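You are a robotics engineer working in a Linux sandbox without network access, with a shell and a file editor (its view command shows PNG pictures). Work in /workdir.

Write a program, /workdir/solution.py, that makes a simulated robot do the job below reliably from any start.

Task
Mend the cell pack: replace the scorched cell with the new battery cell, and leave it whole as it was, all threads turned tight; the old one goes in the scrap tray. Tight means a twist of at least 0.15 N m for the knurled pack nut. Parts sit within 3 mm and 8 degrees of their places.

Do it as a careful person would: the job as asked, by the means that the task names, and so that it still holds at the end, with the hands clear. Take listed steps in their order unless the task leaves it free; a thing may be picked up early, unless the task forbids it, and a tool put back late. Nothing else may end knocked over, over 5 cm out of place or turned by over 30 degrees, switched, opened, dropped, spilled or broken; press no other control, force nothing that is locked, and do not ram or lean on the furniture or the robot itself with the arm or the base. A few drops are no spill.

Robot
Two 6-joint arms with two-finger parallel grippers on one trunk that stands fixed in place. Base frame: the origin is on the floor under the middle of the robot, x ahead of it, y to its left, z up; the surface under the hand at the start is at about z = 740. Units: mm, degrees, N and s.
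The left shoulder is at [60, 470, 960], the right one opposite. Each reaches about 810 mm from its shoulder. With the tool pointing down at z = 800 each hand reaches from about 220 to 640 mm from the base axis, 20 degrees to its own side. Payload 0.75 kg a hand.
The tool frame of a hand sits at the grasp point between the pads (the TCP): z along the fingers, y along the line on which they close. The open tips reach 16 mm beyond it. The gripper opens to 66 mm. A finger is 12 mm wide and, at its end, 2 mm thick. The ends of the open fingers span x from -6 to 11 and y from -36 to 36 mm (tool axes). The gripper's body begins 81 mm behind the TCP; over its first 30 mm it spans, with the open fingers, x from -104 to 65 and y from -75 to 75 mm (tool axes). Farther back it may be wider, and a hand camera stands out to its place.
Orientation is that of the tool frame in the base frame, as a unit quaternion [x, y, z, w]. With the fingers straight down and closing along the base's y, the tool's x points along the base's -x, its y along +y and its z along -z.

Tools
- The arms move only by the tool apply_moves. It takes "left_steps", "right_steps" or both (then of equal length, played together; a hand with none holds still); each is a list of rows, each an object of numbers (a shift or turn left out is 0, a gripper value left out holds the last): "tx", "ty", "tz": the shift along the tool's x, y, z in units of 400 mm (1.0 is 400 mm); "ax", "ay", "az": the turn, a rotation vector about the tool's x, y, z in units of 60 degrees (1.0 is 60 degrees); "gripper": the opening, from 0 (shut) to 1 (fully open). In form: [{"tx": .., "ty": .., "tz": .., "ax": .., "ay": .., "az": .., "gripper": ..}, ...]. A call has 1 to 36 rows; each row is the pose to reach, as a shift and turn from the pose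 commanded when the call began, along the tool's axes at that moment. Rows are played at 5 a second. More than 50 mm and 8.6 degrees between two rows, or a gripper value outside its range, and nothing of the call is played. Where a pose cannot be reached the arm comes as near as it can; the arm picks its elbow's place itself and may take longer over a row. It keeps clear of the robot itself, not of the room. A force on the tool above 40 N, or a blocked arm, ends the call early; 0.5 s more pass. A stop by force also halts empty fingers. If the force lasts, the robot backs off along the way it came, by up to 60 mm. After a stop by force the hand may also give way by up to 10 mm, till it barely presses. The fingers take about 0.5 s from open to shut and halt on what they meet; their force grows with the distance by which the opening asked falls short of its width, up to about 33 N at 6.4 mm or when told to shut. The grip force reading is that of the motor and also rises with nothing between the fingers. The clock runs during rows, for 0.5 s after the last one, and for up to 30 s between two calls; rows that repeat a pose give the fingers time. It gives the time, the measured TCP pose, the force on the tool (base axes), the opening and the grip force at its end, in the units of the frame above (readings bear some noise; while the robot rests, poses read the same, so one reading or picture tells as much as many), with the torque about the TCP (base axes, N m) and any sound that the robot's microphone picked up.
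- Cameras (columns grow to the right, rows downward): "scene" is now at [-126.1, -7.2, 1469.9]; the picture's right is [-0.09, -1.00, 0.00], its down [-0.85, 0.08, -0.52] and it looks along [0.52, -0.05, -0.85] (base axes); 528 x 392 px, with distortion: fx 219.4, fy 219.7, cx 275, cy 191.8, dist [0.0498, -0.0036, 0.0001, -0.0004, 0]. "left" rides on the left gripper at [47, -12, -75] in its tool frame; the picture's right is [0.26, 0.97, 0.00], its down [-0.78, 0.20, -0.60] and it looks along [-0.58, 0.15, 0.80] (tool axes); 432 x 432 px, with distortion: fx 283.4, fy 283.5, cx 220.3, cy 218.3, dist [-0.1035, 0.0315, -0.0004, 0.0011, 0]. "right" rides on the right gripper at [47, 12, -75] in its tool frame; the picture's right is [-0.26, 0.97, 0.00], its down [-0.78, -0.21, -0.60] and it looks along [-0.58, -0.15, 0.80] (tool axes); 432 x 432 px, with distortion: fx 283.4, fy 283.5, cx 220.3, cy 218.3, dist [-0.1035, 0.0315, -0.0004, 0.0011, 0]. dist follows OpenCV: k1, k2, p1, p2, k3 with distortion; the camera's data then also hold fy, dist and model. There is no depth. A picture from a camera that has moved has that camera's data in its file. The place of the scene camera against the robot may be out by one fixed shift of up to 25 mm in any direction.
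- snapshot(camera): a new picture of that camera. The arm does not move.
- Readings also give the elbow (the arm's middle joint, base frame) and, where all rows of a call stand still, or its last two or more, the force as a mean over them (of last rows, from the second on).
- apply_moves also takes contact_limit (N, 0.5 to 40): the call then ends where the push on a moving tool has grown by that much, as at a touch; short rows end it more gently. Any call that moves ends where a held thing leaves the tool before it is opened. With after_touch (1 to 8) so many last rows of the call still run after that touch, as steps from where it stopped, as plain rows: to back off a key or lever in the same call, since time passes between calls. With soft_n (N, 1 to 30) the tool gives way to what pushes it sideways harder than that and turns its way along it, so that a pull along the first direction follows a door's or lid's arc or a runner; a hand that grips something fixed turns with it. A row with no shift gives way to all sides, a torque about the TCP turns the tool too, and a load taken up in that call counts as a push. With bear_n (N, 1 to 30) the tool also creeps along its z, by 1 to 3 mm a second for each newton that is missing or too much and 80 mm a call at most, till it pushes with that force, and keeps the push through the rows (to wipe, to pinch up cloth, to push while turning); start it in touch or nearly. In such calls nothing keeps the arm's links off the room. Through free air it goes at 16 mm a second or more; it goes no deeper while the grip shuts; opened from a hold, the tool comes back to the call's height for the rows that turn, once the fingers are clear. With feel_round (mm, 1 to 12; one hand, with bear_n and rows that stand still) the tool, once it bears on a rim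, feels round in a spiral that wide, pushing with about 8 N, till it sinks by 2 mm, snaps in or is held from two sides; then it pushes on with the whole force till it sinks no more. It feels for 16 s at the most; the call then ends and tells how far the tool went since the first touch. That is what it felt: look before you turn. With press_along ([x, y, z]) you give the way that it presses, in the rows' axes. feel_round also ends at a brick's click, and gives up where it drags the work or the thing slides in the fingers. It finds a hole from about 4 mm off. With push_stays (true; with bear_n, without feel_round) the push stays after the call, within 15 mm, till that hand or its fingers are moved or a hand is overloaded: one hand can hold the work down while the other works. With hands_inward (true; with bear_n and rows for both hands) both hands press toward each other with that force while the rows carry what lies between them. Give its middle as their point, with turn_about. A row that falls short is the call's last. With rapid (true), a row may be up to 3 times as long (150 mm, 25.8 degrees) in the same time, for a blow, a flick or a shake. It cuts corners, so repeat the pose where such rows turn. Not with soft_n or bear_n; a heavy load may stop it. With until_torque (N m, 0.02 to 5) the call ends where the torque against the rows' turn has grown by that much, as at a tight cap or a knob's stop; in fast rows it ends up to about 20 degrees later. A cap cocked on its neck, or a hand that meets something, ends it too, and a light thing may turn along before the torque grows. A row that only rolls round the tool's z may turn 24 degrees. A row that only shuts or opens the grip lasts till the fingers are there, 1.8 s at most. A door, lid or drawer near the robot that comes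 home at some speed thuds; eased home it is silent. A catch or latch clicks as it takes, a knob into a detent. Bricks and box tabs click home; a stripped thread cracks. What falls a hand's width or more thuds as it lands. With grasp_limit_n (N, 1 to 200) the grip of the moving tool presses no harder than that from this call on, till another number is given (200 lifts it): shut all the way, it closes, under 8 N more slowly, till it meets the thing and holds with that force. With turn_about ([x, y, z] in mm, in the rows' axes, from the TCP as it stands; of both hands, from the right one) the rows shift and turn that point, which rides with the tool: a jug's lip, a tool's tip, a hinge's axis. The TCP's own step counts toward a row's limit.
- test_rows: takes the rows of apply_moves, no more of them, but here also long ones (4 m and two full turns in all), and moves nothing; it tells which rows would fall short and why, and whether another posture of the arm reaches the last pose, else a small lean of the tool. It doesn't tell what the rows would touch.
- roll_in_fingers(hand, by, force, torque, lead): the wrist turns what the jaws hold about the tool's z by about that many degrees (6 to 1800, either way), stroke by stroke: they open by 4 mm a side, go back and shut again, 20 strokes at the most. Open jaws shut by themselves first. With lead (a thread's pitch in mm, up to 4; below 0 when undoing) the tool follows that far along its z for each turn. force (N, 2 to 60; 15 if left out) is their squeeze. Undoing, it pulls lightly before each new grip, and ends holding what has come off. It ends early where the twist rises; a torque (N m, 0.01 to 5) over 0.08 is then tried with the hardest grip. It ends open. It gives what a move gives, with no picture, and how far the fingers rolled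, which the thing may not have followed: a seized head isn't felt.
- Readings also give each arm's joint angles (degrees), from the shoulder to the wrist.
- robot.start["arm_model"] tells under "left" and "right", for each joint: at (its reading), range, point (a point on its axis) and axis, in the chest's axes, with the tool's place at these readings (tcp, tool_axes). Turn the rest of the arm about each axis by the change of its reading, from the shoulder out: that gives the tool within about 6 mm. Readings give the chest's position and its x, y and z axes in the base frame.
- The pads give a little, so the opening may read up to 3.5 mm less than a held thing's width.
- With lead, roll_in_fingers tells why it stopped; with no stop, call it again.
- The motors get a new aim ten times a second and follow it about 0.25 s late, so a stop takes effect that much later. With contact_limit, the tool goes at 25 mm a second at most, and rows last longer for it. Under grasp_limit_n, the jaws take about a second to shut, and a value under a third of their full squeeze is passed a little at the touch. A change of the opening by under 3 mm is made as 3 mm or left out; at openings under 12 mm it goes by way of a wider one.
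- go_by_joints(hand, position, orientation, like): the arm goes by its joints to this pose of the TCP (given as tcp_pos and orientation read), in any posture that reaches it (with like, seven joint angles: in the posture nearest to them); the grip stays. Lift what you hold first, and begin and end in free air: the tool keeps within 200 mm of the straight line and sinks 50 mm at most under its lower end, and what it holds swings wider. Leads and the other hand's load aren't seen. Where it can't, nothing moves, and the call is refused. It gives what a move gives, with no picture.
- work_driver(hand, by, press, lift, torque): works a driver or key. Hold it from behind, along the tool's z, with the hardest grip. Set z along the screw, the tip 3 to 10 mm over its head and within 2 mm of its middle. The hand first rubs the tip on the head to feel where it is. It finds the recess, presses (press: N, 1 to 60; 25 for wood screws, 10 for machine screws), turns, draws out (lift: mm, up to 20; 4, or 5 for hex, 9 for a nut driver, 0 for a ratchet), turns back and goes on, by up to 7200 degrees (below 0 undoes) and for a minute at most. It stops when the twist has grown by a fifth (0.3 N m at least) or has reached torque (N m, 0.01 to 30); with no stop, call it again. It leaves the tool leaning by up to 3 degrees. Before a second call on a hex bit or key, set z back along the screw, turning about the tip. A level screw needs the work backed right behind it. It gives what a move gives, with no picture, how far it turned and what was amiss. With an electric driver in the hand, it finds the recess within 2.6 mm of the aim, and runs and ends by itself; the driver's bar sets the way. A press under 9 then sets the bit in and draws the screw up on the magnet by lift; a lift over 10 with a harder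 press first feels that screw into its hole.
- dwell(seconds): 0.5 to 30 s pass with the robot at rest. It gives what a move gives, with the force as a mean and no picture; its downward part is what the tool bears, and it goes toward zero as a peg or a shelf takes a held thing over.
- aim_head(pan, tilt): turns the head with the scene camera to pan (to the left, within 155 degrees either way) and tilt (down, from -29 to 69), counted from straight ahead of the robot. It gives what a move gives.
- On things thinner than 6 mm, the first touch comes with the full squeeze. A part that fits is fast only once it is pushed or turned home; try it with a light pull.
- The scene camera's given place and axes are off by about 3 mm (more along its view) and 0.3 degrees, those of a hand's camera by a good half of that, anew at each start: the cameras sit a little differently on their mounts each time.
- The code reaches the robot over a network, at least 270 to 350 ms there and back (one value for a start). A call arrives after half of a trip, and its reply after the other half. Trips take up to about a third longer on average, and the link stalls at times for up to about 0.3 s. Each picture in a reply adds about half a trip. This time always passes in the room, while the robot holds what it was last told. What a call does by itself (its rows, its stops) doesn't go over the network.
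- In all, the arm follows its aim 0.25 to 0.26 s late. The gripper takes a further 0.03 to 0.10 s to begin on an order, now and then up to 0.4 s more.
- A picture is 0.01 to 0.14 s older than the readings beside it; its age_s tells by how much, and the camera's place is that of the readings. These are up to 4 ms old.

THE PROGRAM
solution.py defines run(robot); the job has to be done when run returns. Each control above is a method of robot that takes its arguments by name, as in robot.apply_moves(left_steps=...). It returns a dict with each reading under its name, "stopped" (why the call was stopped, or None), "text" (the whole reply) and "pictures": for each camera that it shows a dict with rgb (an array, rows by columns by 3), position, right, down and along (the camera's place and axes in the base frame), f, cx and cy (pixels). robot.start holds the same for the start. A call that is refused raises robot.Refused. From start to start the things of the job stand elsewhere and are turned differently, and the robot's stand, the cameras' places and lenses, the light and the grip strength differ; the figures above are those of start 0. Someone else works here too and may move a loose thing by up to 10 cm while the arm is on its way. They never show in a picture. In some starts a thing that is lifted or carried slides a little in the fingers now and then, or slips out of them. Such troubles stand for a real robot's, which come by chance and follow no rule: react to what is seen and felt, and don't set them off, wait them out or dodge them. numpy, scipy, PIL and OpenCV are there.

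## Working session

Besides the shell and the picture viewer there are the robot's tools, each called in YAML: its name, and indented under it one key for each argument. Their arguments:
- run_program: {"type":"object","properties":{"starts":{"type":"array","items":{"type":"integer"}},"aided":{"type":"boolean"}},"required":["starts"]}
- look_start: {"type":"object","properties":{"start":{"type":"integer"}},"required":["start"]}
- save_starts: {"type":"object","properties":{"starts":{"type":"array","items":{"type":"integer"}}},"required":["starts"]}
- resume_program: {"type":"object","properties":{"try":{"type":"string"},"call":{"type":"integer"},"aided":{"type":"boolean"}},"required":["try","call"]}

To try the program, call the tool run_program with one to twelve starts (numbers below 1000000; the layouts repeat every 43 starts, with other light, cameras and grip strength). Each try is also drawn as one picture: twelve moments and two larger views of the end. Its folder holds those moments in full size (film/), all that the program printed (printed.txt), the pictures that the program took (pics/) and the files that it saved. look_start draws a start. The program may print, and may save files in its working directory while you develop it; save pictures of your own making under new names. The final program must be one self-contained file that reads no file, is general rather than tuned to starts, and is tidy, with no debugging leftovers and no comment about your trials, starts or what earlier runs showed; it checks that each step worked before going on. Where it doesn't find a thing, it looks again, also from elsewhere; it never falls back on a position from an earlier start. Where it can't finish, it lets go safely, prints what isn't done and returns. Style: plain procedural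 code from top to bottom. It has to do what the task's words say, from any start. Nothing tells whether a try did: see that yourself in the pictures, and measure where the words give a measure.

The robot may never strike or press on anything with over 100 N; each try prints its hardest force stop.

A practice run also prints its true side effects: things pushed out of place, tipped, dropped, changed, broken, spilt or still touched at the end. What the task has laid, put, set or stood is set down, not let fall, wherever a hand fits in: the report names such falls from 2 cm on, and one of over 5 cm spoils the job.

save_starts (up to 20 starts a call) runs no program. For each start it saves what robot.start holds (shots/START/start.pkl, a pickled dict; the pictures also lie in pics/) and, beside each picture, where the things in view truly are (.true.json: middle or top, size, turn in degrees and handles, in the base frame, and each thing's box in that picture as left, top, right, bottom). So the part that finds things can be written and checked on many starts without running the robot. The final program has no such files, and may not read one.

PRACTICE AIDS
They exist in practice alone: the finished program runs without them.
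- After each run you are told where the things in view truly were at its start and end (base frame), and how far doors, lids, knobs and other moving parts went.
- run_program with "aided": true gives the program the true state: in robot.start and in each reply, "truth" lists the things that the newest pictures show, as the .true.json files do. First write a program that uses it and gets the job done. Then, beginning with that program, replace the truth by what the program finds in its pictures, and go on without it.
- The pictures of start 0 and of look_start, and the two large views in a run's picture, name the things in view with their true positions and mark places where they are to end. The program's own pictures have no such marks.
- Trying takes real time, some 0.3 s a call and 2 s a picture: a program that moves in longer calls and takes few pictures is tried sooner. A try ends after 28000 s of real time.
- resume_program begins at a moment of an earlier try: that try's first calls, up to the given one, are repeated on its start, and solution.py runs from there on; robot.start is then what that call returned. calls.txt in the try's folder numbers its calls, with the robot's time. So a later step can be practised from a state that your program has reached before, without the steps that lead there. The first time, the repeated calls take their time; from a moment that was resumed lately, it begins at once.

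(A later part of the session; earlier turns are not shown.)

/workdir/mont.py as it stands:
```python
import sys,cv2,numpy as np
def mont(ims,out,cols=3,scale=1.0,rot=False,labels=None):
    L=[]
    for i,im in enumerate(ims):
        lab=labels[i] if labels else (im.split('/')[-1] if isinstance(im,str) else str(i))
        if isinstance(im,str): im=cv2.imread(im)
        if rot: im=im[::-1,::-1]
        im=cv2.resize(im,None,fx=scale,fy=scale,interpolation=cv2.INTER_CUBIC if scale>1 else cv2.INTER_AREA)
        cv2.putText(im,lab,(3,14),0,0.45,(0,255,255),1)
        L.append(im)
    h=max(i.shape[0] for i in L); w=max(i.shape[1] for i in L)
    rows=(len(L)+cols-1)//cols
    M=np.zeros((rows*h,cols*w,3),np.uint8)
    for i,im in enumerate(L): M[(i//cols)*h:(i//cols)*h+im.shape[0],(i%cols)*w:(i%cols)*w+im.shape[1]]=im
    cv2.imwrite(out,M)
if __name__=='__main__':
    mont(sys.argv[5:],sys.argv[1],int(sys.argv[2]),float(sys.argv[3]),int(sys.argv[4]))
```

```bash
cd /workdir && for r in 010 011 012; do echo == $r; sed -n '3,30p' runs/${r}_start1/solution.py | cut -c1-220; grep -v 'settle' runs/${r}_start1/o.txt | sed 's/\.0\b//g' | tr -s ' ' | cut -c1-230 | head -16; done
```

```text
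== 010
def run(robot):
    k=restore(robot,'/workdir/runs/008_start1/atnut.pkl'); W,G=k['W'],k['G']; h='left'
    PACK=BASE+top_model(TOP_Z)+[s for k,c in enumerate(CUPS) for s in cell_model(OTHER,8,c)]
    Wn=[W]
    def see():
        p=look(h); M=inv(p['pose'])@Wn[0]; M,q,n=fit(p,PACK,M,p['fingers']+[(nut_model(NUT_Z),M)],pivot=80); A=p['pose']@M; Wn[0]=A
        trace('see',q,n,pose_error(A@shift(z=90),W@shift(z=90)),'tool',pose_error(tool(h),G),reading(h,'width'),reading(h,'gripper_force'),reading(h,'wrist_force'),reading(h,'moment'),truth('knurled pack nut'),truth('cel
    for by in(-90,-180,-360,-360,-360,-360):
        r=call('roll_in_fingers',hand=h,by=by,force=15,lead=-1.0); see()
    trace(r['truth'])
56.8 # 1 roll_in_fingers None ['fingers rolled: -90', 'strokes: 2']
56.8 see 0.85 140 [-2.13 -2.76 0.59 0.15 -0.1 -5.57] tool [-0.04 -3.06 -0.8 -0.23 -0.11 89.72] 38.6 0.1 [2.6, -1.8, 1.3] [0.15, 0.11, -0.02] [([329, -11, 834], -8, 0)] [([329, -11, 787], -38, 0)]
85.9 # 3 roll_in_fingers None ['fingers rolled: -180', 'strokes: 3']
85.9 see 0.9 156 [ -2.4 -2.41 0.46 0.17 -0.08 -25.46] tool [-1.33 -2.38 -1.13 0.22 -0.45 89.01] 38.6 0 [0.4, 0, -0.1] [-0.08, 0.02, -0.02] [([329, -10, 834], 171, 0)] [([329, -10, 787], 2, 0)]
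164.3 # 5 roll_in_fingers None ['fingers rolled: -351', 'strokes: 5']
164.3 see 0.44 99 [ -2.73 -3.99 0.78 0.23 0.83 -26.06] tool [ -1.4 -2.2 1.3 0.5 -0.68 137.41] 65.9 0 [-3.6, 6.3, -0.7] [-0.21, -0.06, 0.01] [([328, -12, 835], 160, 0)] [([328, -12, 787], 95, 0)]
237.8 # 7 roll_in_fingers the grip shut on nothing ['fingers rolled: -190', 'strokes: 3', 'stopped: the grip shut on nothing']
237.8 see 0.92 146 [-1.02 -2.4 0.69 -0.12 0.9 0.6 ] tool [ -6.29 -7.92 -4.48 0.83 -0.06 -34.1 ] 34.3 15.2 [-1.7, 3.1, 1.7] [-0.2, 0.04, 0.02] [([330, -11, 835], -11, 0)] [([330, -11, 787], -149, 0)]
240.8 # 9 roll_in_fingers the jaws are shut, and hold nothing ['fingers rolled: 0', 'strokes: 0', 'stopped: the jaws are shut, and hold nothing']
240.8 see 0.92 148 [-1.27 -2.26 0.68 -0.1 0.66 1.04] tool [ -6.62 -7.79 -4.41 0.85 -0.19 -33.86] 33.5 17.3 [0.4, -2.3, 2.3] [-0.12, 0.13, 0] [([330, -11, 835], -11, 0)] [([330, -11, 787], -149, 0)]
243.8 # 11 roll_in_fingers the jaws are shut, and hold nothing ['fingers rolled: 0', 'strokes: 0', 'stopped: the jaws are shut, and hold nothing']
243.8 see 0.92 149 [-1.41 -2.15 1.11 0.03 0.31 0.91] tool [ -6.65 -7.67 -3.93 0.96 0.05 -33.93] 33.5 16.7 [2.3, -3.7, 3.3] [0.15, 0.22, 0] [([329, -11, 835], -11, 1)] [([330, -11, 787], -149, 1)]
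243.8 [{'name': 'cell pack base', 'centre': [330, -11, 787], 'size': [64, 55, 94], 'yaw': -149, 'tilt': 1, 'foot_top_z': [740, 835]}, {'name': 'battery cell', 'centre': [322, -24, 781], 'size': [18, 18, 65], 'yaw': -150, 'tilt': 1
== 011
def run(robot):
    k=restore(robot,'/workdir/runs/008_start1/atnut.pkl'); W,G=k['W'],k['G']; h='left'
    def see():
        n,b=truth('knurled pack nut')[0],truth('cell pack base')[0]
        trace('tool',pose_error(tool(h),G).round(1),reading(h,'width'),reading(h,'gripper_force'),reading(h,'wrist_force'),reading(h,'moment'),n[0],'base',b[1:],'rel',wrap(n[1]-b[1]))
    def roll(a,n=1,still=0,**kw):
        A=ARMS[h]['aim']; play(h,[A@turn(z=a*(i+1)/n) for i in range(n)]+[A@turn(z=a)]*still,**kw); see()
    grip(h,0); see()
    roll(0,10,bear_n=15)
    for i in range(8): roll(5,2,4,bear_n=15)
    trace('undo')
    for i in range(12): roll(-5,2,4,bear_n=15)
    roll(-80,10,4,bear_n=6)
    grip(h,36); see()
50.7 tool [ 0.1 -0.9 -0.2 -0.2 -0.2 -0.2] 24.6 33 [0.7, -1.4, 5.2] [0.22, 0.15, 0] [332, -9, 834] base (-93, 0) rel 0
53.6 tool [ 2.6 -4.4 0.3 -1.2 -0.9 0.2] 24.2 33.1 [0.9, 1.2, 15.4] [0.14, 0.02, 0] [334, -12, 835] base (-93, 2) rel 0
55.7 tool [ 3.3 -5. 0.2 -1.5 -1.1 -4.6] 24.2 32.7 [-2.8, 5.2, 15.1] [-0.07, -0.11, 0.04] [335, -13, 835] base (-95, 2) rel -4
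57.8 tool [ 4.5 -4. -0.7 -1.3 -1.4 -9.6] 24.2 33.4 [-3.3, 7.8, 17.1] [-0.06, -0.08, 0.04] [336, -12, 834] base (-98, 1) rel -6
59.9 tool [ 5.2 -3.3 -1.8 -1.3 -1.2 -14.3] 24.2 33 [-0.8, 4.5, 16.3] [0.05, 0.07, 0.03] [337, -11, 834] base (-101, 0) rel -8
61.9 tool [ 5.7 -3.7 -2.2 -1.1 -1.2 -18.7] 24.2 33.2 [-3, 5.8, 15] [-0.02, -0.07, 0.1] [337, -11, 834] base (-102, 0) rel -11
64 tool [ 6.2 -4.1 -2.8 -1.3 -1.6 -23.5] 24.2 33.1 [-1.3, 4.8, 16.2] [0.17, 0.07, 0.15] [338, -12, 834] base (-104, 0) rel -13
66.1 tool [ 6.5 -4.5 -3.2 -1.4 -1.7 -28.7] 24.2 33.2 [2, 0.2, 17.8] [0.23, 0.01, 0.13] [338, -12, 834] base (-105, 0) rel -17
68.2 tool [ 6.5 -5.1 -3.9 -1.4 -2. -33.9] 24.2 33.1 [3.3, -0.5, 16.1] [0.13, 0.07, 0.05] [338, -12, 834] base (-107, 0) rel -19
70.3 tool [ 6.3 -5.4 -4. -1.4 -2. -38.9] 24.2 33.3 [2.6, -2.5, 16.9] [0.16, 0.16, 0.06] [338, -13, 834] base (-107, 0) rel -25
70.3 undo
72.3 tool [ 6.5 -5.6 -4. -1.2 -1.9 -34.9] 24.2 32.7 [2.3, -2.5, 16.9] [0.22, 0.12, -0.06] [338, -13, 834] base (-107, 0) rel -21
74.4 tool [ 6.4 -5.6 -4.1 -1.5 -1.9 -30. ] 24.2 32.6 [1, -0.3, 16.2] [0.08, 0.03, -0.07] [338, -13, 834] base (-107, 0) rel -16
76.5 tool [ 6.4 -5.6 -4.1 -1.5 -1.8 -25.1] 24.2 33.2 [0.7, 1, 16.6] [0.16, 0.06, -0.05] [338, -13, 834] base (-106, 0) rel -13
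78.6 tool [ 6.4 -5.4 -4. -1.7 -1.8 -20.5] 24.2 33 [1.5, -0.1, 15.9] [0.02, 0.04, -0.07] [338, -13, 834] base (-106, 0) rel -8
80.6 tool [ 6.4 -5.4 -4.1 -1.7 -1.7 -15.1] 24.2 32.9 [1, 0, 17.7] [0.17, 0.06, -0.06] [338, -13, 834] base (-106, 0) rel -3
== 012
def run(robot):
    k=restore(robot,'/workdir/runs/008_start1/atnut.pkl'); W,G=k['W'],k['G']; h='left'
    def see():
        n,b=truth('knurled pack nut')[0],truth('cell pack base')[0]
        trace('tool',pose_error(tool(h),G).round(1),reading(h,'width'),reading(h,'gripper_force'),reading(h,'wrist_force'),reading(h,'moment'),n[0],'base',b[1:],'rel',wrap(n[1]-b[1]))
    def roll(a,n=1,still=0,**kw):
        A=ARMS[h]['aim']; play(h,[A@turn(z=a*(i+1)/n) for i in range(n)]+[A@turn(z=a)]*still,**kw); see()
    roll(-40,4,4); roll(-5,2,6); roll(5,2,6); roll(5,2,6)
    settle(h,G@turn(z=-40)@shift(z=-2),.5,2)
    grip(h,0); see()
    for i in range(16): roll(10,2,4,bear_n=12)
    grip(h,36); see()
51.5 tool [-0.2 -1.1 -1.8 -0.2 -0.1 39.9] 35.9 0 [2.3, -4, 1.4] [0.23, 0.08, -0.04] [332, -8, 834] base (-92, 0) rel 0
54 tool [-0.3 -2. -0.1 -0.2 0. 44.5] 35.9 0 [1.5, -0.8, 1.1] [0.1, 0, -0.04] [332, -8, 834] base (-92, 0) rel 0
56.5 tool [-0.9 -1.4 -1.4 0. 0. 40. ] 35.9 0.1 [-3.4, 4.6, -0.3] [-0.19, -0.17, -0.01] [332, -8, 834] base (-92, 0) rel 0
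58.9 tool [-0.4 -1.2 -1.3 -0. -0.2 35. ] 35.9 0.1 [-1.9, 2.3, 0.1] [-0.06, 0.02, 0] [332, -8, 834] base (-92, 0) rel 0
69.3 tool [-0.8 -0.9 3.4 0. -0.1 39.9] 24.6 33.3 [2.6, -3.6, 0.7] [-0.05, -0.05, -0.01] [331, -9, 834] base (-93, 0) rel 0
71.4 tool [ 1.1 -5.4 2.8 -1.8 -0.6 29.9] 24.2 32.8 [2.5, -2.2, 13.6] [0.36, 0.03, 0.01] [333, -13, 834] base (-100, 1) rel 0
73.5 tool [ 3.2 -5.9 2.4 -2.2 -1. 20.2] 24.2 32.8 [0.4, -0.5, 15.2] [0.31, 0.14, 0] [335, -14, 834] base (-104, 1) rel -4
75.5 tool [ 4.2 -5.5 1.5 -2.3 -1.3 11.1] 24.2 32.9 [-2.7, 5.4, 13.5] [0.3, 0.02, 0.13] [336, -14, 834] base (-106, 0) rel -9
77.7 tool [ 5.3 -6. 1.4 -2.2 -1.5 1.3] 24.2 32.4 [-2.6, 2.9, 12.8] [0.23, 0.08, 0.12] [337, -14, 834] base (-109, 0) rel -15
79.7 tool [ 5.7 -6.2 0.7 -2.3 -1.8 -8.4] 24.2 33.6 [-0.5, 3.6, 12] [0.23, 0.04, 0.14] [338, -14, 834] base (-112, 0) rel -21
81.8 tool [ 6.2 -6.4 0.3 -2.4 -2.2 -18.4] 24.2 32.9 [-2, 4.9, 10.9] [-0.17, -0.17, 0.2] [338, -15, 834] base (-114, 0) rel -28
83.9 tool [ 7. -6.6 0. -2.4 -2.4 -28.2] 24.2 33.2 [-1.8, 3.9, 12.6] [-0.06, -0.04, 0.19] [339, -15, 834] base (-117, 0) rel -33
86 tool [ 7.3 -6.8 -0.4 -2. -2.7 -38.1] 24.6 33 [1.2, -0.7, 13.6] [0.1, 0.13, 0.2] [339, -16, 834] base (-119, 0) rel -40
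88.1 tool [ 8.2 -6.7 -0.9 -1.8 -2.9 -48.1] 24.6 32.5 [-2.2, 5.9, 14.3] [-0.05, -0.07, 0.2] [340, -16, 834] base (-122, 0) rel -43
90.2 tool [ 9.4 -5.5 -1.3 -1.2 -3.2 -58.7] 24.2 33 [2.2, -1.1, 12.8] [0.08, 0.1, 0.1] [340, -17, 834] base (-123, 0) rel -44
92.3 tool [ 11.1 -4.4 -1.5 -1. -3.2 -68.1] 23.8 33.3 [-0.8, 5, 13.1] [-0.15, -0.05, 0.16] [340, -17, 834] base (-125, 0) rel -44
```

```bash
cd /workdir && ls && wc -l src/*.py dev.py && cat src/a_geom.py src/b_vis.py
```

```text
__pycache__
an1.py
an2.py
an3.py
an4.py
an5.py
an6.py
an7.py
dev.py
lib0.py
mont.py
ov.py
pics
plot.py
runs
shots
solution.py
src
start0
vis0.py
x.py
  135 src/a_geom.py
   56 src/b_vis.py
  184 src/c_model.py
  271 src/d_move.py
   31 dev.py
  677 total
"""Replace the scorched cell of the cell pack.

The hand cameras locate each part by fitting a solid model to its edges. Views of the
pack calibrate the arms, and every grasp and insertion is aimed from a fresh picture.
Poses are 4 x 4 matrices; units are mm, degrees, N and s.
"""
import cv2
import numpy as np
from scipy.optimize import least_squares
from scipy.spatial import ConvexHull
from scipy.spatial.transform import Rotation

HANDS = ("left", "right")
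TABLE_Z = 740.0
FULL_OPEN = 66.0
TIP = 16.0                      # the fingertips' reach beyond the TCP
WRIST = 200.0                   # from the wrist's centre to the TCP
JOINTS = [0, 1, 3, 4, 5, 6]     # the six real joints among the seven readings
DOWN = np.diag([-1.0, 1.0, -1.0])

STATE = {}                      # the robot, its last reply and what is known of the scene
ARMS = {}                       # for each hand: model, calibration and commanded pose

inv = np.linalg.inv
norm = np.linalg.norm


# ---------------------------------------------------------------- geometry

def frame(rotation=None, position=None):
    pose = np.eye(4)
    if rotation is not None:
        pose[:3, :3] = rotation
    if position is not None:
        pose[:3, 3] = position
    return pose


def shift(x=0.0, y=0.0, z=0.0):
    return frame(position=[x, y, z])


def turn(x=0.0, y=0.0, z=0.0):
    return frame(Rotation.from_rotvec([x, y, z], degrees=True).as_matrix())


def turn_of(pose):
    return Rotation.from_matrix(pose[:3, :3]).as_rotvec(degrees=True)


def carry(pose, points):
    return np.asarray(points, float) @ pose[:3, :3].T + pose[:3, 3]


def unit(v):
    return v / np.maximum(norm(v, axis=-1, keepdims=True), 1e-9)


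def ramp(x, low, high):
    return np.clip((x - low) / (high - low), 0, 1)


def heading(v):
    return float(np.degrees(np.arctan2(v[1], v[0])))


def toward(angle):
    return np.array([np.cos(np.radians(angle)), np.sin(np.radians(angle))])


def wrap(angle, period=360.0):
    return (angle + period / 2) % period - period / 2


def lean_of(pose):
    """The angle between a part's z axis and the vertical."""
    return float(np.degrees(np.arccos(np.clip(pose[2, 2], -1, 1))))


# ---------------------------------------------------------------- kinematics

def forward(hand, q):
    """The tool's pose at joint angles q, and its Jacobian."""
    model = ARMS[hand]["model"]
    pose = STATE["chest"]
    axes, points = [], []
    for angle, j in zip(q, JOINTS):
        axis, point = unit(np.array(model["axis"][j])), np.array(model["point"][j])
        axes.append(pose[:3, :3] @ axis)
        points.append(carry(pose, point))
        pose = pose @ shift(*point) @ turn(*axis * (angle - model["at"][j])) @ shift(*-point)
    pose = pose @ frame(Rotation.from_matrix(np.array(model["tool_axes"]).T).as_matrix(), model["tcp"])
    axes = np.array(axes)
    return pose, np.vstack([np.radians(np.cross(axes, pose[:3, 3] - points)).T, axes.T])


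def pose_error(goal, pose):
    return np.r_[goal[:3, 3] - pose[:3, 3], turn_of(goal[:3, :3] @ pose[:3, :3].T)]


def shoulder(hand):
    return carry(STATE["chest"], ARMS[hand]["model"]["point"][1])


def wrist_of(pose):
    return carry(pose, [0, 0, -WRIST])


def posture(hand, goal):
    """Rough joint angles for a pose, with the elbow up and the forearm rolled least."""
    side = -1 if hand == "left" else 1
    out = wrist_of(goal) - shoulder(hand)
    rise = heading([norm(out[:2]), out[2]])
    bend = np.degrees(np.arccos(min(norm(out) / 606, 0.995)))
    local = (inv(turn(z=heading(out)) @ turn(y=bend - rise)) @ goal)[:3, :3] @ [[0, 0, -1], [0, 1, 0], [1, 0, 0]]
    roll, pitch, spin = Rotation.from_matrix(local).as_euler("XYX", degrees=True)
    if abs(roll) > 90:
        roll, pitch, spin = wrap(roll + 180), -pitch, wrap(spin + 180)
    return [side * heading(out), 78.7 - rise - bend, 11.3 + 2 * bend, side * roll, pitch, side * spin]


def inverse(hand, goal, q=None):
    """Joint angles for a pose, near q if that is given."""
    q = np.array(posture(hand, goal) if q is None else q, float)
    for _ in range(40):
        pose, jacobian = forward(hand, q)
        error = pose_error(goal, pose)
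        if abs(error).max() < 1e-3:
            break
        step = np.linalg.solve(jacobian.T @ jacobian + 1e-4 * np.eye(6), jacobian.T @ error)
        q += step * min(1, 15 / max(abs(step).max(), 1e-9))
        q[2] = max(q[2], 14.0)
    return q


# ---------------------------------------------------------------- pictures

BACK, OTHER, FINGER, ORANGE, GREEN, TEAL, BLACK, WHITE, RED, MAT = range(10)


def camera_pose(picture):
    axes = np.array([picture["right"], picture["down"], picture["along"]]).T
    return frame(Rotation.from_matrix(axes).as_matrix(), picture["position"])


def project(picture, points):
    """Pixels of points given in the camera's frame."""
    points = np.asarray(points, float)
    depth = np.maximum(points[..., 2], 1e-3)
    x, y = points[..., 0] / depth, points[..., 1] / depth
    k1, k2, p1, p2, k3 = picture.get("dist", np.zeros(5))
    r = np.minimum(x * x + y * y, 4)
    gain = 1 + k1 * r + k2 * r ** 2 + k3 * r ** 3
    u = x * gain + 2 * p1 * x * y + p2 * (r + 2 * x * x)
    v = y * gain + p1 * (r + 2 * y * y) + 2 * p2 * x * y
    return np.stack([picture["f"] * u + picture["cx"], picture["fy"] * v + picture["cy"]], -1)


def rays(picture, pixels):
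    """Directions through pixels in the camera's frame, scaled to unit depth."""
    matrix = np.array([[picture["f"], 0, picture["cx"]], [0, picture["fy"], picture["cy"]], [0, 0, 1]])
    flat = cv2.undistortPoints(np.asarray(pixels, float).reshape(-1, 1, 2), matrix,
                               np.asarray(picture.get("dist", np.zeros(5)), float))[:, 0]
    return np.c_[flat, np.ones(len(flat))]


def sample(image, pixels):
    """Interpolated values of a many-channel image at a 2-D array of pixels."""
    x, y = pixels[..., 0].astype(np.float32), pixels[..., 1].astype(np.float32)
    return np.dstack([cv2.remap(image[..., k:k + 4], x, y, cv2.INTER_LINEAR, borderMode=cv2.BORDER_REPLICATE)
                      for k in range(0, image.shape[2], 4)])


def classify(picture):
    """Add to a picture how much each pixel looks like each material."""
    picture = dict(picture)
    picture.setdefault("fy", picture["f"])
    image = picture["image"] = picture["rgb"].astype(np.float32)
    smooth = cv2.GaussianBlur(image, (0, 0), 0.7) + 6
    red, blue = np.log(smooth[..., 0] / smooth[..., 1]), np.log(smooth[..., 2] / smooth[..., 1])
    chroma = np.hypot(red, blue)
    like = picture["like"] = np.zeros(image.shape[:2] + (10,), np.float32)
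    like[..., ORANGE] = ramp(red, 0.1, 0.4) * ramp(-blue, 0.15, 0.45)
    like[..., GREEN] = ramp(-red, 0.0, 0.3) * ramp(-blue, 0.1, 0.3)
    like[..., TEAL] = ramp(-red, 0.5, 0.9) * ramp(blue, -0.4, -0.25) * ramp(-blue, -0.2, -0.05)
    like[..., BLACK] = ramp(-chroma, -0.35, -0.15) * ramp(-smooth.max(-1), -110, -70)
    like[..., WHITE] = ramp(-chroma, -0.4, -0.2) * ramp(smooth.min(-1), 90, 130)
    like[..., MAT] = ramp(blue - red, 0.25, 0.5) * ramp(blue, 0.05, 0.15)
    return picture
```

```bash
cd /workdir && cat src/c_model.py src/d_move.py
```

```text
# ---------------------------------------------------------------- solid models

def cylinder(radius, z0, z1, side, top=None, at=(0.0, 0.0), hole=0.0):
    """An upright cylinder or tube with sample points along its rims."""
    points, tangents = [], []
    for r, z in [(radius, z0), (radius, z1)] + [(hole, z1)] * (hole > 0):
        a = np.linspace(0, 2 * np.pi, max(10, int(4 * r)), endpoint=False)
        points.append(np.c_[at[0] + r * np.cos(a), at[1] + r * np.sin(a), np.full(len(a), z)])
        tangents.append(np.c_[-np.sin(a), np.cos(a), 0 * a])
    return dict(radius=radius, z0=z0, z1=z1, at=np.array(at, float), hole=hole, side=side,
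                top=side if top is None else top, points=np.vstack(points), tangents=np.vstack(tangents))


def block(lower, upper, material):
    """The convex solid between two polygons, with sample points along its edges."""
    edges = [(ring[k - 1], ring[k]) for ring in (lower, upper) for k in range(len(ring))]
    points, tangents = [], []
    for a, b in np.array(edges + list(zip(lower, upper)), float):
        length = norm(b - a)
        steps = np.arange(2.0, length - 1.5, 1.75)[:, None]
        points.append(a + steps * (b - a) / length)
        tangents.append(0 * steps + (b - a) / length)
    planes = np.unique(ConvexHull(np.vstack([lower, upper])).equations.round(6), axis=0)
    return dict(planes=planes, side=material, points=np.vstack(points), tangents=np.vstack(tangents))


def hexagon(z0, z1):
    corners = [32.1 * toward(a) for a in range(30, 390, 60)]
    return block([[*c, z0] for c in corners], [[*c, z1] for c in corners], ORANGE)


CELL_R, CELL_H = 9.2, 65.0
CUPS = [15.4 * toward(a) for a in (0, 120, 240)]    # in the base's frame
FLOOR_Z, RIM_Z, ROD_Z = 8.0, 24.0, 93.0             # heights over the base's foot
TOP_Z, NUT_Z = 67.0, 87.0                           # where the feet of top and nut sit
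NUT_R, NUT_H = 12.9, 14.0

BASE = [hexagon(1.0, FLOOR_Z + 0.5), cylinder(2.5, FLOOR_Z, ROD_Z, OTHER)]
BASE += [cylinder(12.3, FLOOR_Z, RIM_Z, ORANGE, at=c, hole=9.7) for c in CUPS]


def cell_model(material=TEAL, z=0.0, at=(0.0, 0.0)):
    return [cylinder(CELL_R, z, z + CELL_H - 0.5, material, at=at),
            cylinder(7.6, z + CELL_H - 0.5, z + CELL_H - 0.4, WHITE, at=at)]


def top_model(z=0.0):
    return ([hexagon(z + 6, z + 14), cylinder(24.85, z + 14, z + 14.7, GREEN),
             cylinder(9.1, z + 14.7, z + 20, ORANGE)]
            + [cylinder(12.3, z, z + 6, ORANGE, at=c) for c in CUPS])


def nut_model(z=0.0):
    return [cylinder(NUT_R, z + 3, z + NUT_H, BLACK)]


FINGER_TIP = np.array([[-1.4, 0, TIP], [8.1, 0, TIP], [8.1, 3.3, TIP], [-1.4, 3.3, TIP]])
FINGER_ROOT = np.array([[-17.9, 4.5, -30], [17.7, 4.5, -30], [17.7, 21.9, -30], [-17.9, 21.9, -30]])


def finger_model(width):
    gap = np.array([0, width / 2, 0])
    root = FINGER_TIP + 1.6 * (FINGER_ROOT - FINGER_TIP)
    return [block((FINGER_TIP + gap) * [1, s, 1], (root + gap) * [1, s, 1], FINGER) for s in (-1, 1)]


# ---------------------------------------------------------------- model fitting

def cross_circle(origin, directions, radius):
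    a, b = (directions ** 2).sum(1), directions @ origin
    root = np.sqrt(b * b - a * (origin @ origin - radius ** 2))
    return (-b - root) / a, (-b + root) / a


def cast(things, directions):
    """Distance and material where rays from the camera meet things: (solids, pose) pairs."""
    nearest, material = np.full(len(directions), np.inf), np.full(len(directions), BACK)
    for solids, pose in things:
        origin, ray = inv(pose)[:3, 3], directions @ pose[:3, :3]
        for s in solids:
            with np.errstate(all="ignore"):
                if "planes" in s:
                    rate = ray @ s["planes"][:, :3].T
                    t = -(s["planes"] @ np.r_[origin, 1]) / rate
                    enter, leave = np.where(rate < 0, t, -np.inf).max(1), np.where(rate > 0, t, np.inf).min(1)
                    face = np.full(len(ray), s["side"])
                else:
                    ends = np.sort((np.array([s["z0"], s["z1"]]) - origin[2]) / ray[:, 2:], axis=1)
                    enter, leave = cross_circle(origin[:2] - s["at"], ray[:, :2], s["radius"])
                    enter, leave = np.maximum(enter, ends[:, 0]), np.minimum(leave, ends[:, 1])
                    if s["hole"]:
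                        near, far = cross_circle(origin[:2] - s["at"], ray[:, :2], s["hole"])
                        enter = np.where((enter > near) & (enter < far), far, enter)
                    face = np.where(enter == ends[:, 0], s["top"], s["side"])
                hit = (enter < leave) & (enter < nearest) & (enter > 0)
            nearest[hit], material[hit] = enter[hit], face[hit]
    return nearest, material


def edge_points(solids, eye):
    """Points and tangents on the solids' edges and on their outlines as seen from eye."""
    points, tangents = [s["points"] for s in solids], [s["tangents"] for s in solids]
    for s in solids:
        if "radius" in s:
            away = eye[:2] - s["at"]
            spread = np.degrees(np.arccos(min(1, s["radius"] / max(norm(away), 1e-6))))
            heights = np.arange(s["z0"] + 0.75, s["z1"] - 0.5, 1.5)
            for side in (-1, 1):
                foot = s["at"] + s["radius"] * toward(heading(away) + side * spread)
                points.append(np.c_[np.tile(foot, (len(heights), 1)), heights])
                tangents.append(np.tile([0.0, 0.0, 1.0], (len(heights), 1)))
    return np.vstack(points), np.vstack(tangents)


def visible_edges(picture, solids, pose, others):
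    """The edge points that part two materials in the picture, with pixels, normals and materials."""
    points, tangents = edge_points(solids, inv(pose)[:3, 3])
    seen, along = carry(pose, points), tangents @ pose[:3, :3].T
    distance = norm(seen, axis=1)
    across = unit(np.cross(seen, along))
    margin = (2.2 * distance / picture["f"])[:, None]
    probes = np.vstack([seen + k * across for k in (-0.03, 0.03, -margin, margin)])
    depth, material = (a.reshape(4, -1) for a in cast([(solids, pose)] + list(others), unit(probes)))
    pixels = project(picture, seen)
    way = unit(project(picture, seen + 0.1 * along) - pixels)
    normals = np.c_[-way[:, 1], way[:, 0]]
    normals *= np.sign(((project(picture, seen + 0.1 * across) - pixels) * normals).sum(1))[:, None]
    low, high = material[:2].min(0), material[:2].max(0)
    keep = (abs(depth[:2].min(0) - distance) < 2.5) & (material[:2] == material[2:]).all(0)
    keep &= (low != high) & (high > FINGER) & ~((low == FINGER) & (high == BLACK)) & (seen[:, 2] > 10)
    keep &= (pixels > 3).all(1) & (pixels < np.array(picture["rgb"].shape[1::-1]) - 4).all(1)
    return points[keep], pixels[keep], normals[keep], material[0, keep], material[1, keep]


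def find_edges(picture, pixels, normals, before, after, reach):
    """Seek each edge along its normal; give its offset in pixels and how clear it is."""
    steps = np.arange(-reach - 3, reach + 4)
    like = sample(picture["like"], pixels[:, None] + steps[None, :, None] * normals[:, None])
    rows = np.arange(len(pixels))
    known = (before > FINGER).astype(int) + (after > FINGER)
    level = (like[rows, :, before] - like[rows, :, after]) / known[:, None]
    fall = (level[:, :-6] + level[:, 1:-5] + level[:, 2:-4] - level[:, 4:-2] - level[:, 5:-1] - level[:, 6:]) / 3
    steps = steps[3:-3]
    best = (fall * (1 - 0.3 * (steps / reach) ** 2)).argmax(1)
    offset = steps[best].astype(float)
    fine = np.linspace(-2.25, 2.25, 10)
    for _ in range(2):
        colour = sample(picture["image"], pixels[:, None] + (offset[:, None] + fine)[..., None] * normals[:, None])
        change = (colour[:, 0] - colour[:, -1])[:, None]
        share = np.clip(((colour - colour[:, -1:]) * change).sum(-1) / ((change ** 2).sum(-1) + 1e-6), 0, 1)
        offset += np.clip(share.sum(1) / 2 - 2.5, -1, 1)
    return offset, ramp(fall[rows, best], 0.2, 0.5)


def fit(picture, solids, pose, others=(), spread=(50, 50, 50, 20, 20, 20), reaches=(16, 10, 6, 4, 3, 3),
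        pivot=0.0):
    """Fit a model's pose in the camera's frame to the picture.

    spread is how far the pose may be off, in shifts and turns about the model's axes at
    the height pivot. Gives the pose, the share of edge points that agree, and their number.
    """
    start, change = pose @ shift(z=pivot), np.zeros(6)
    prior = 1 / np.square(np.array(spread, float))

    def moved(d):
        return start @ shift(*d[:3]) @ turn(*d[3:]) @ shift(z=-pivot)

    for reach in reaches:
        points, pixels, normals, before, after = visible_edges(picture, solids, moved(change), others)
        if len(points) < 8:
            return pose, 0.0, 0
        offset, clear = find_edges(picture, pixels, normals, before, after, reach)
        found = pixels + offset[:, None] * normals
        for k in range(4):
            misses = np.array([((project(picture, carry(moved(change + d), points)) - found) * normals).sum(1)
                               for d in np.vstack([np.zeros(6), 0.01 * np.eye(6)])])
            miss, jacobian = misses[0], (misses[1:] - misses[0]).T / 0.01
            weight = clear / (1 + (miss * (2 + k) / reach) ** 2) * min(1, 9 / reach ** 2)
            change -= np.linalg.solve(jacobian.T @ (jacobian * weight[:, None]) + np.diag(prior),
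                                      jacobian.T @ (miss * weight) + prior * change)
    good = (clear > 0.5) & (abs(miss) < 1)
    return moved(change), float(good.mean()), int(good.sum())


# ---------------------------------------------------------------- moving

def call(name, **arguments):
    """Call the robot and keep its readings."""
    reply = getattr(STATE["robot"], name)(**arguments)
    if "left_tcp_pos" in reply:
        STATE["reply"] = reply
        for arm in ARMS.values():
            arm["seen"] = None
    return reply


def reading(hand, name):
    return STATE["reply"][hand + "_" + name]


def joints(hand):
    return np.array(reading(hand, "joint angles"))[JOINTS]


def read_pose(hand):
    """The tool's pose as the motors tell it; the camera's place tells it most finely."""
    arm = ARMS[hand]
    if arm["seen"] is not None:
        return arm["seen"]
    return frame(Rotation.from_quat(reading(hand, "orientation")).as_matrix(), reading(hand, "tcp_pos") + arm["bias"])


def tool(hand):
    """The tool's true pose."""
    return forward(hand, angles(hand) + ARMS[hand]["offsets"])[0]


def displaced(pose, change):
    """A pose shifted and turned about its own origin, in the base's axes."""
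    return frame(turn(*change[3:])[:3, :3] @ pose[:3, :3], pose[:3, 3] + change[:3])


def play(hand, aims, opening=None, **options):
    """Command a list of poses as the motors reckon them, and keep track of the last."""
    arm = ARMS[hand]
    rows = []
    for aim in aims:
        step = inv(arm["aim"]) @ aim
        values = np.r_[step[:3, 3] / 400, turn_of(step) / 60]
        rows.append(dict(zip(("tx", "ty", "tz", "ax", "ay", "az"), map(float, values))))
        if opening is not None:
            rows[-1]["gripper"] = float(np.clip(opening / FULL_OPEN, 0, 1))
    reply = call("apply_moves", **{hand + "_steps": rows}, **options)
    lead = np.zeros(6)
    if not fell_short(reply) and "bear_n" not in options:
        lead = np.clip(pose_error(aims[-1], read_pose(hand)), [-6, -6, -16, -1.5, -1.5, -3], [6, 6, 18, 1.5, 1.5, 3])
    arm["aim"] = displaced(read_pose(hand), lead)
    return reply


def angles(hand):
    """The joint readings, as finely as they are known."""
    return inverse(hand, read_pose(hand), joints(hand))


def fell_short(reply):
    return bool(reply["stopped"]) or "out of reach" in reply["text"]


def glide(hand, q, opening=None, step=30.0, **options):
    """Command a straight line to the pose of joint angles q, turning the way the wrist allows."""
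    start, end = ARMS[hand]["aim"], forward(hand, q)[0]
    change = q - inverse(hand, start, joints(hand))
    spin = (change[5] - change[0]) * (1 if hand == "left" else -1) * (end[2, 2] < -0.8)
    rest = turn_of(inv(turn(z=spin) @ start) @ end)
    count = int(max(norm(end[:3, 3] - start[:3, 3]) / step, (abs(spin) + norm(rest)) / 8)) + 1
    aims = [frame((turn(z=spin * t) @ start @ turn(*rest * t))[:3, :3], start[:3, 3] * (1 - t) + end[:3, 3] * t)
            for t in np.arange(1, count + 1) / count]
    return not any(fell_short(play(hand, aims[max(k - 1, 0):k + 20], opening, **options))
                   for k in range(0, count, 20))


def move(hand, goal, opening=None, step=30.0, **options):
    """Go to a true pose, allowing for the friction in the shoulder."""
    q = inverse(hand, goal) - ARMS[hand]["offsets"]
    q[1] += np.interp(q[1] - joints(hand)[1], [-0.5, 0.5], [-0.9, -0.1])
    return glide(hand, q, opening, step, **options)


def lack(hand, goal, depth=TIP):
    """What a point on the tool's axis lacks to its goal: shifts and turns in the tool's axes."""
    error = inv(tool(hand) @ shift(z=depth)) @ goal @ shift(z=depth)
    return np.r_[error[:3, 3] @ error[:3, :3], turn_of(error)]


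def steer(hand, goal, depth=TIP, advance=0.0, **options):
    """Swivel the wrist to bring a point of the tool onto the goal's axis, and advance along it.

    The wrist makes the fine moves because the shoulder and the elbow stick and slip.
    """
    error = lack(hand, goal, depth)
    swivel = np.degrees(0.8 * np.array([-error[1], error[0]]) / (WRIST + depth))
    roll = error[5] * (abs(error[5]) > 0.4)
    count = int(max(abs(advance) / 4, abs(roll) / 6)) + 1
    aims = [ARMS[hand]["aim"] @ shift(z=advance * t - WRIST) @ turn(*swivel * t, roll * t) @ shift(z=WRIST)
            for t in np.arange(1, count + 1) / count]
    return not fell_short(play(hand, aims, **options))


def settle(hand, goal, near=1.0, along=3.0, depth=TIP):
    """Go to a true pose in free air and correct the soft joints' lag."""
    if norm(lack(hand, goal)) > 12 and not move(hand, goal):
        return False
    for _ in range(14):
        error, wrist = lack(hand, goal, depth), lack(hand, goal, -WRIST)
        trace("settle", error, reading(hand, "wrist_force"))
        if norm(wrist[:2]) > 4 or abs(error[2]) > along + 3:
            q = angles(hand)
            change = inverse(hand, goal, q) - ARMS[hand]["offsets"] - q
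            going = glide(hand, inverse(hand, ARMS[hand]["aim"], q) + change, step=8)
        elif norm(error[:2]) > near or abs(error[2]) > along or abs(error[5]) > 0.5 + near:
            going = steer(hand, goal, depth, error[2] * (abs(error[2]) > along))
        else:
            return True
        if not going or norm(reading(hand, "wrist_force") * np.array([0.6, 0.6, 1])) > 16:
            return False
    return norm(error[:2]) < near + 1


def pushing(hand):
    """The force with which the tool presses along its axis, friction included."""
    return -float(read_pose(hand)[:3, 2] @ reading(hand, "wrist_force"))


def approach(hand, goal, near=0.7, depth=TIP, limit=8.0):
    """Advance along the goal's axis to the goal or to a touch; give the distance that is left."""
    for _ in range(30):
        error = lack(hand, goal, depth)
        trace("approach", error, pushing(hand))
        if pushing(hand) > limit or (error[2] < 0.8 and norm(error[:2]) < near):
            break
        if not steer(hand, goal, depth, np.interp(error[2], [0.7, 0.8, 6, 12, 40], [0, 0.8, 3.5, 5, 20])):
            break
    return lack(hand, goal, depth)[2]


def withdraw(hand, distance, step=5.0):
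    """Draw back along the tool's axis, after taking up the slack of shoulder and elbow."""
    aim = ARMS[hand]["aim"]
    start = inverse(hand, aim, joints(hand))
    end = inverse(hand, aim @ shift(*(inv(read_pose(hand)) @ tool(hand))[:3, 2] * -distance), start)
    slack = np.array([0, 0.7, 0.5, 0, 0, 0])
    slack = np.clip(end - start, -slack, slack)
    return glide(hand, start + slack) and glide(hand, end + slack, step=step)


def roll(hand, angle, advance=0.0, step=15.0, **options):
    """Turn the wrist about the tool's axis; a positive angle tightens."""
    count = int(abs(angle) / step) + 1
    aims = [ARMS[hand]["aim"] @ shift(z=advance * t) @ turn(z=angle * t) for t in np.arange(1, count + 1) / count]
    return play(hand, aims, **options)


def grip(hand, opening, force=200):
    """Set the fingers, and give the width at which they come to rest."""
    play(hand, [ARMS[hand]["aim"]] * 3, opening, grasp_limit_n=force)
    return reading(hand, "width")


def snapshot(hand):
    """A hand camera's picture; its place also refines the tool's pose."""
    arm = ARMS[hand]
    picture = call("snapshot", camera=hand)["pictures"][hand]
    arm["seen"] = camera_pose(picture) @ inv(MOUNTS[hand])
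    arm["bias"] = 0.5 * arm["bias"] + 0.5 * (arm["seen"][:3, 3] - reading(hand, "tcp_pos"))
    return picture


def look(hand):
    """A classified hand picture with the camera's true pose and the fingers that hide part of it."""
    picture = classify(snapshot(hand))
    mount = ARMS[hand]["mount"]
    picture["q"] = angles(hand)
    picture["pose"] = tool(hand) @ mount
    picture["fingers"] = [(finger_model(reading(hand, "width")), inv(mount))]
    return picture


def upright(xy, z, facing, tilt=0.0):
    """The tool at a place, its camera looking toward a heading; tilt raises it from pointing down."""
    return frame((turn(z=facing) @ turn(y=-tilt))[:3, :3] @ DOWN, [xy[0], xy[1], z])


def swing(hand, goal):
    """Go by the joints to a true pose, which lets the wrist bend the other way."""
    q = inverse(hand, goal) - ARMS[hand]["offsets"]
    aim = forward(hand, q)[0]
    call("go_by_joints", hand=hand, position=aim[:3, 3].tolist(), like=np.insert(q, 2, 0.0).tolist(),
         orientation=Rotation.from_matrix(aim[:3, :3]).as_quat().tolist())
    ARMS[hand]["aim"] = aim


# ---------------------------------------------------------------- calibration

MOUNTS = {"left": shift(47, -12, -75) @ turn(-31.19, -23.95, 72.46),
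          "right": shift(47, 12, -75) @ turn(-25.67, -33.37, 100.85)}


def calibrate_mount(hand, picture):
    """Find where the camera sits on the hand from the outline of the open fingers."""
    lines = [(FINGER_ROOT[0], FINGER_TIP[0], np.linspace(0.05, 0.96, 25)),
             (FINGER_TIP[0], FINGER_TIP[1], np.linspace(0.15, 0.85, 10)),
             (FINGER_TIP[2], FINGER_ROOT[2], np.linspace(0.04, 0.7, 20))]
    points = np.array([a + (b - a) * t for a, b, steps in lines for t in steps]) + [0, reading(hand, "width") / 2, 0]
    ways = np.array([unit(b - a) for a, b, steps in lines for _ in steps])
    points, ways = np.vstack([points, points * [1, -1, 1]]), np.vstack([ways, ways * [-1, 1, -1]])

    def pixels_at(offset, where):
        return project(picture, carry(inv(shift(*offset) @ MOUNTS[hand]), where))

    offset = np.zeros(3)
    for reach in (25, 16, 10, 6, 3):
        pixels = pixels_at(offset, points)
        way = unit(pixels_at(offset, points + 0.1 * ways) - pixels)
        normals = np.c_[way[:, 1], -way[:, 0]]
        away, clear = find_edges(picture, pixels, normals, np.full(len(way), BLACK), np.full(len(way), BACK), reach)
        found = pixels + away[:, None] * normals
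        result = least_squares(lambda x: np.r_[((pixels_at(x, points) - found) * normals).sum(1) * clear, x / 2],
                               offset, loss="cauchy", f_scale=reach / 4)
        offset = result.x
    share = np.mean((clear > 0.5) & (abs(result.fun[:-3]) < 1))
    trace("mount", hand, offset, share)
    if share > 0.6:
        ARMS[hand]["mount"] = shift(*offset) @ MOUNTS[hand]
    return share > 0.6


def calibrate_arm(hand, views):
    """Find the joints' offsets that make views of the standing pack agree.

    views holds pairs of joint readings and the pack's pose in the camera's frame.
    Gives the pack's pose, or None where the views disagree.
    """
    arm = ARMS[hand]
    first = forward(hand, views[0][0] + arm["offsets"])[0] @ arm["mount"] @ views[0][1]

    def pack_at(x):
        return shift(*first[:2, 3] + x[9:11], TABLE_Z) @ turn(z=heading(first[:3, 0]) + x[11])

    def misses(x):
        mount = shift(*x[6:9]) @ arm["mount"]
        errors = [pose_error(forward(hand, q + x[:6])[0] @ mount @ seen @ shift(z=80), pack_at(x) @ shift(z=80))
                  for q, seen in views]
        return np.r_[np.ravel(errors) / 0.2, x / [0.4, 0.5, 0.5, 3, 3, 2, 0.3, 0.3, 0.3, 50, 50, 20]]

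    result = least_squares(misses, np.r_[arm["offsets"], np.zeros(6)])
    worst = 0.2 * abs(result.fun[:-12]).max()
    trace("calibrate", hand, result.x, worst)
    if worst > 1.2:
        return None
    arm["offsets"], arm["mount"] = result.x[:6], shift(*result.x[6:9]) @ arm["mount"]
    return pack_at(result.x)


def begin(robot):
    start = robot.start
    STATE.clear()
    STATE.update(robot=robot, reply=start, chest=shift(*start["chest position"]))
    for hand in HANDS:
        ARMS[hand] = dict(model=start["arm_model"][hand], offsets=np.zeros(6), mount=MOUNTS[hand],
                          bias=np.zeros(3), seen=None)
        ARMS[hand]["aim"] = read_pose(hand)
        calibrate_mount(hand, classify(start["pictures"][hand]))
```

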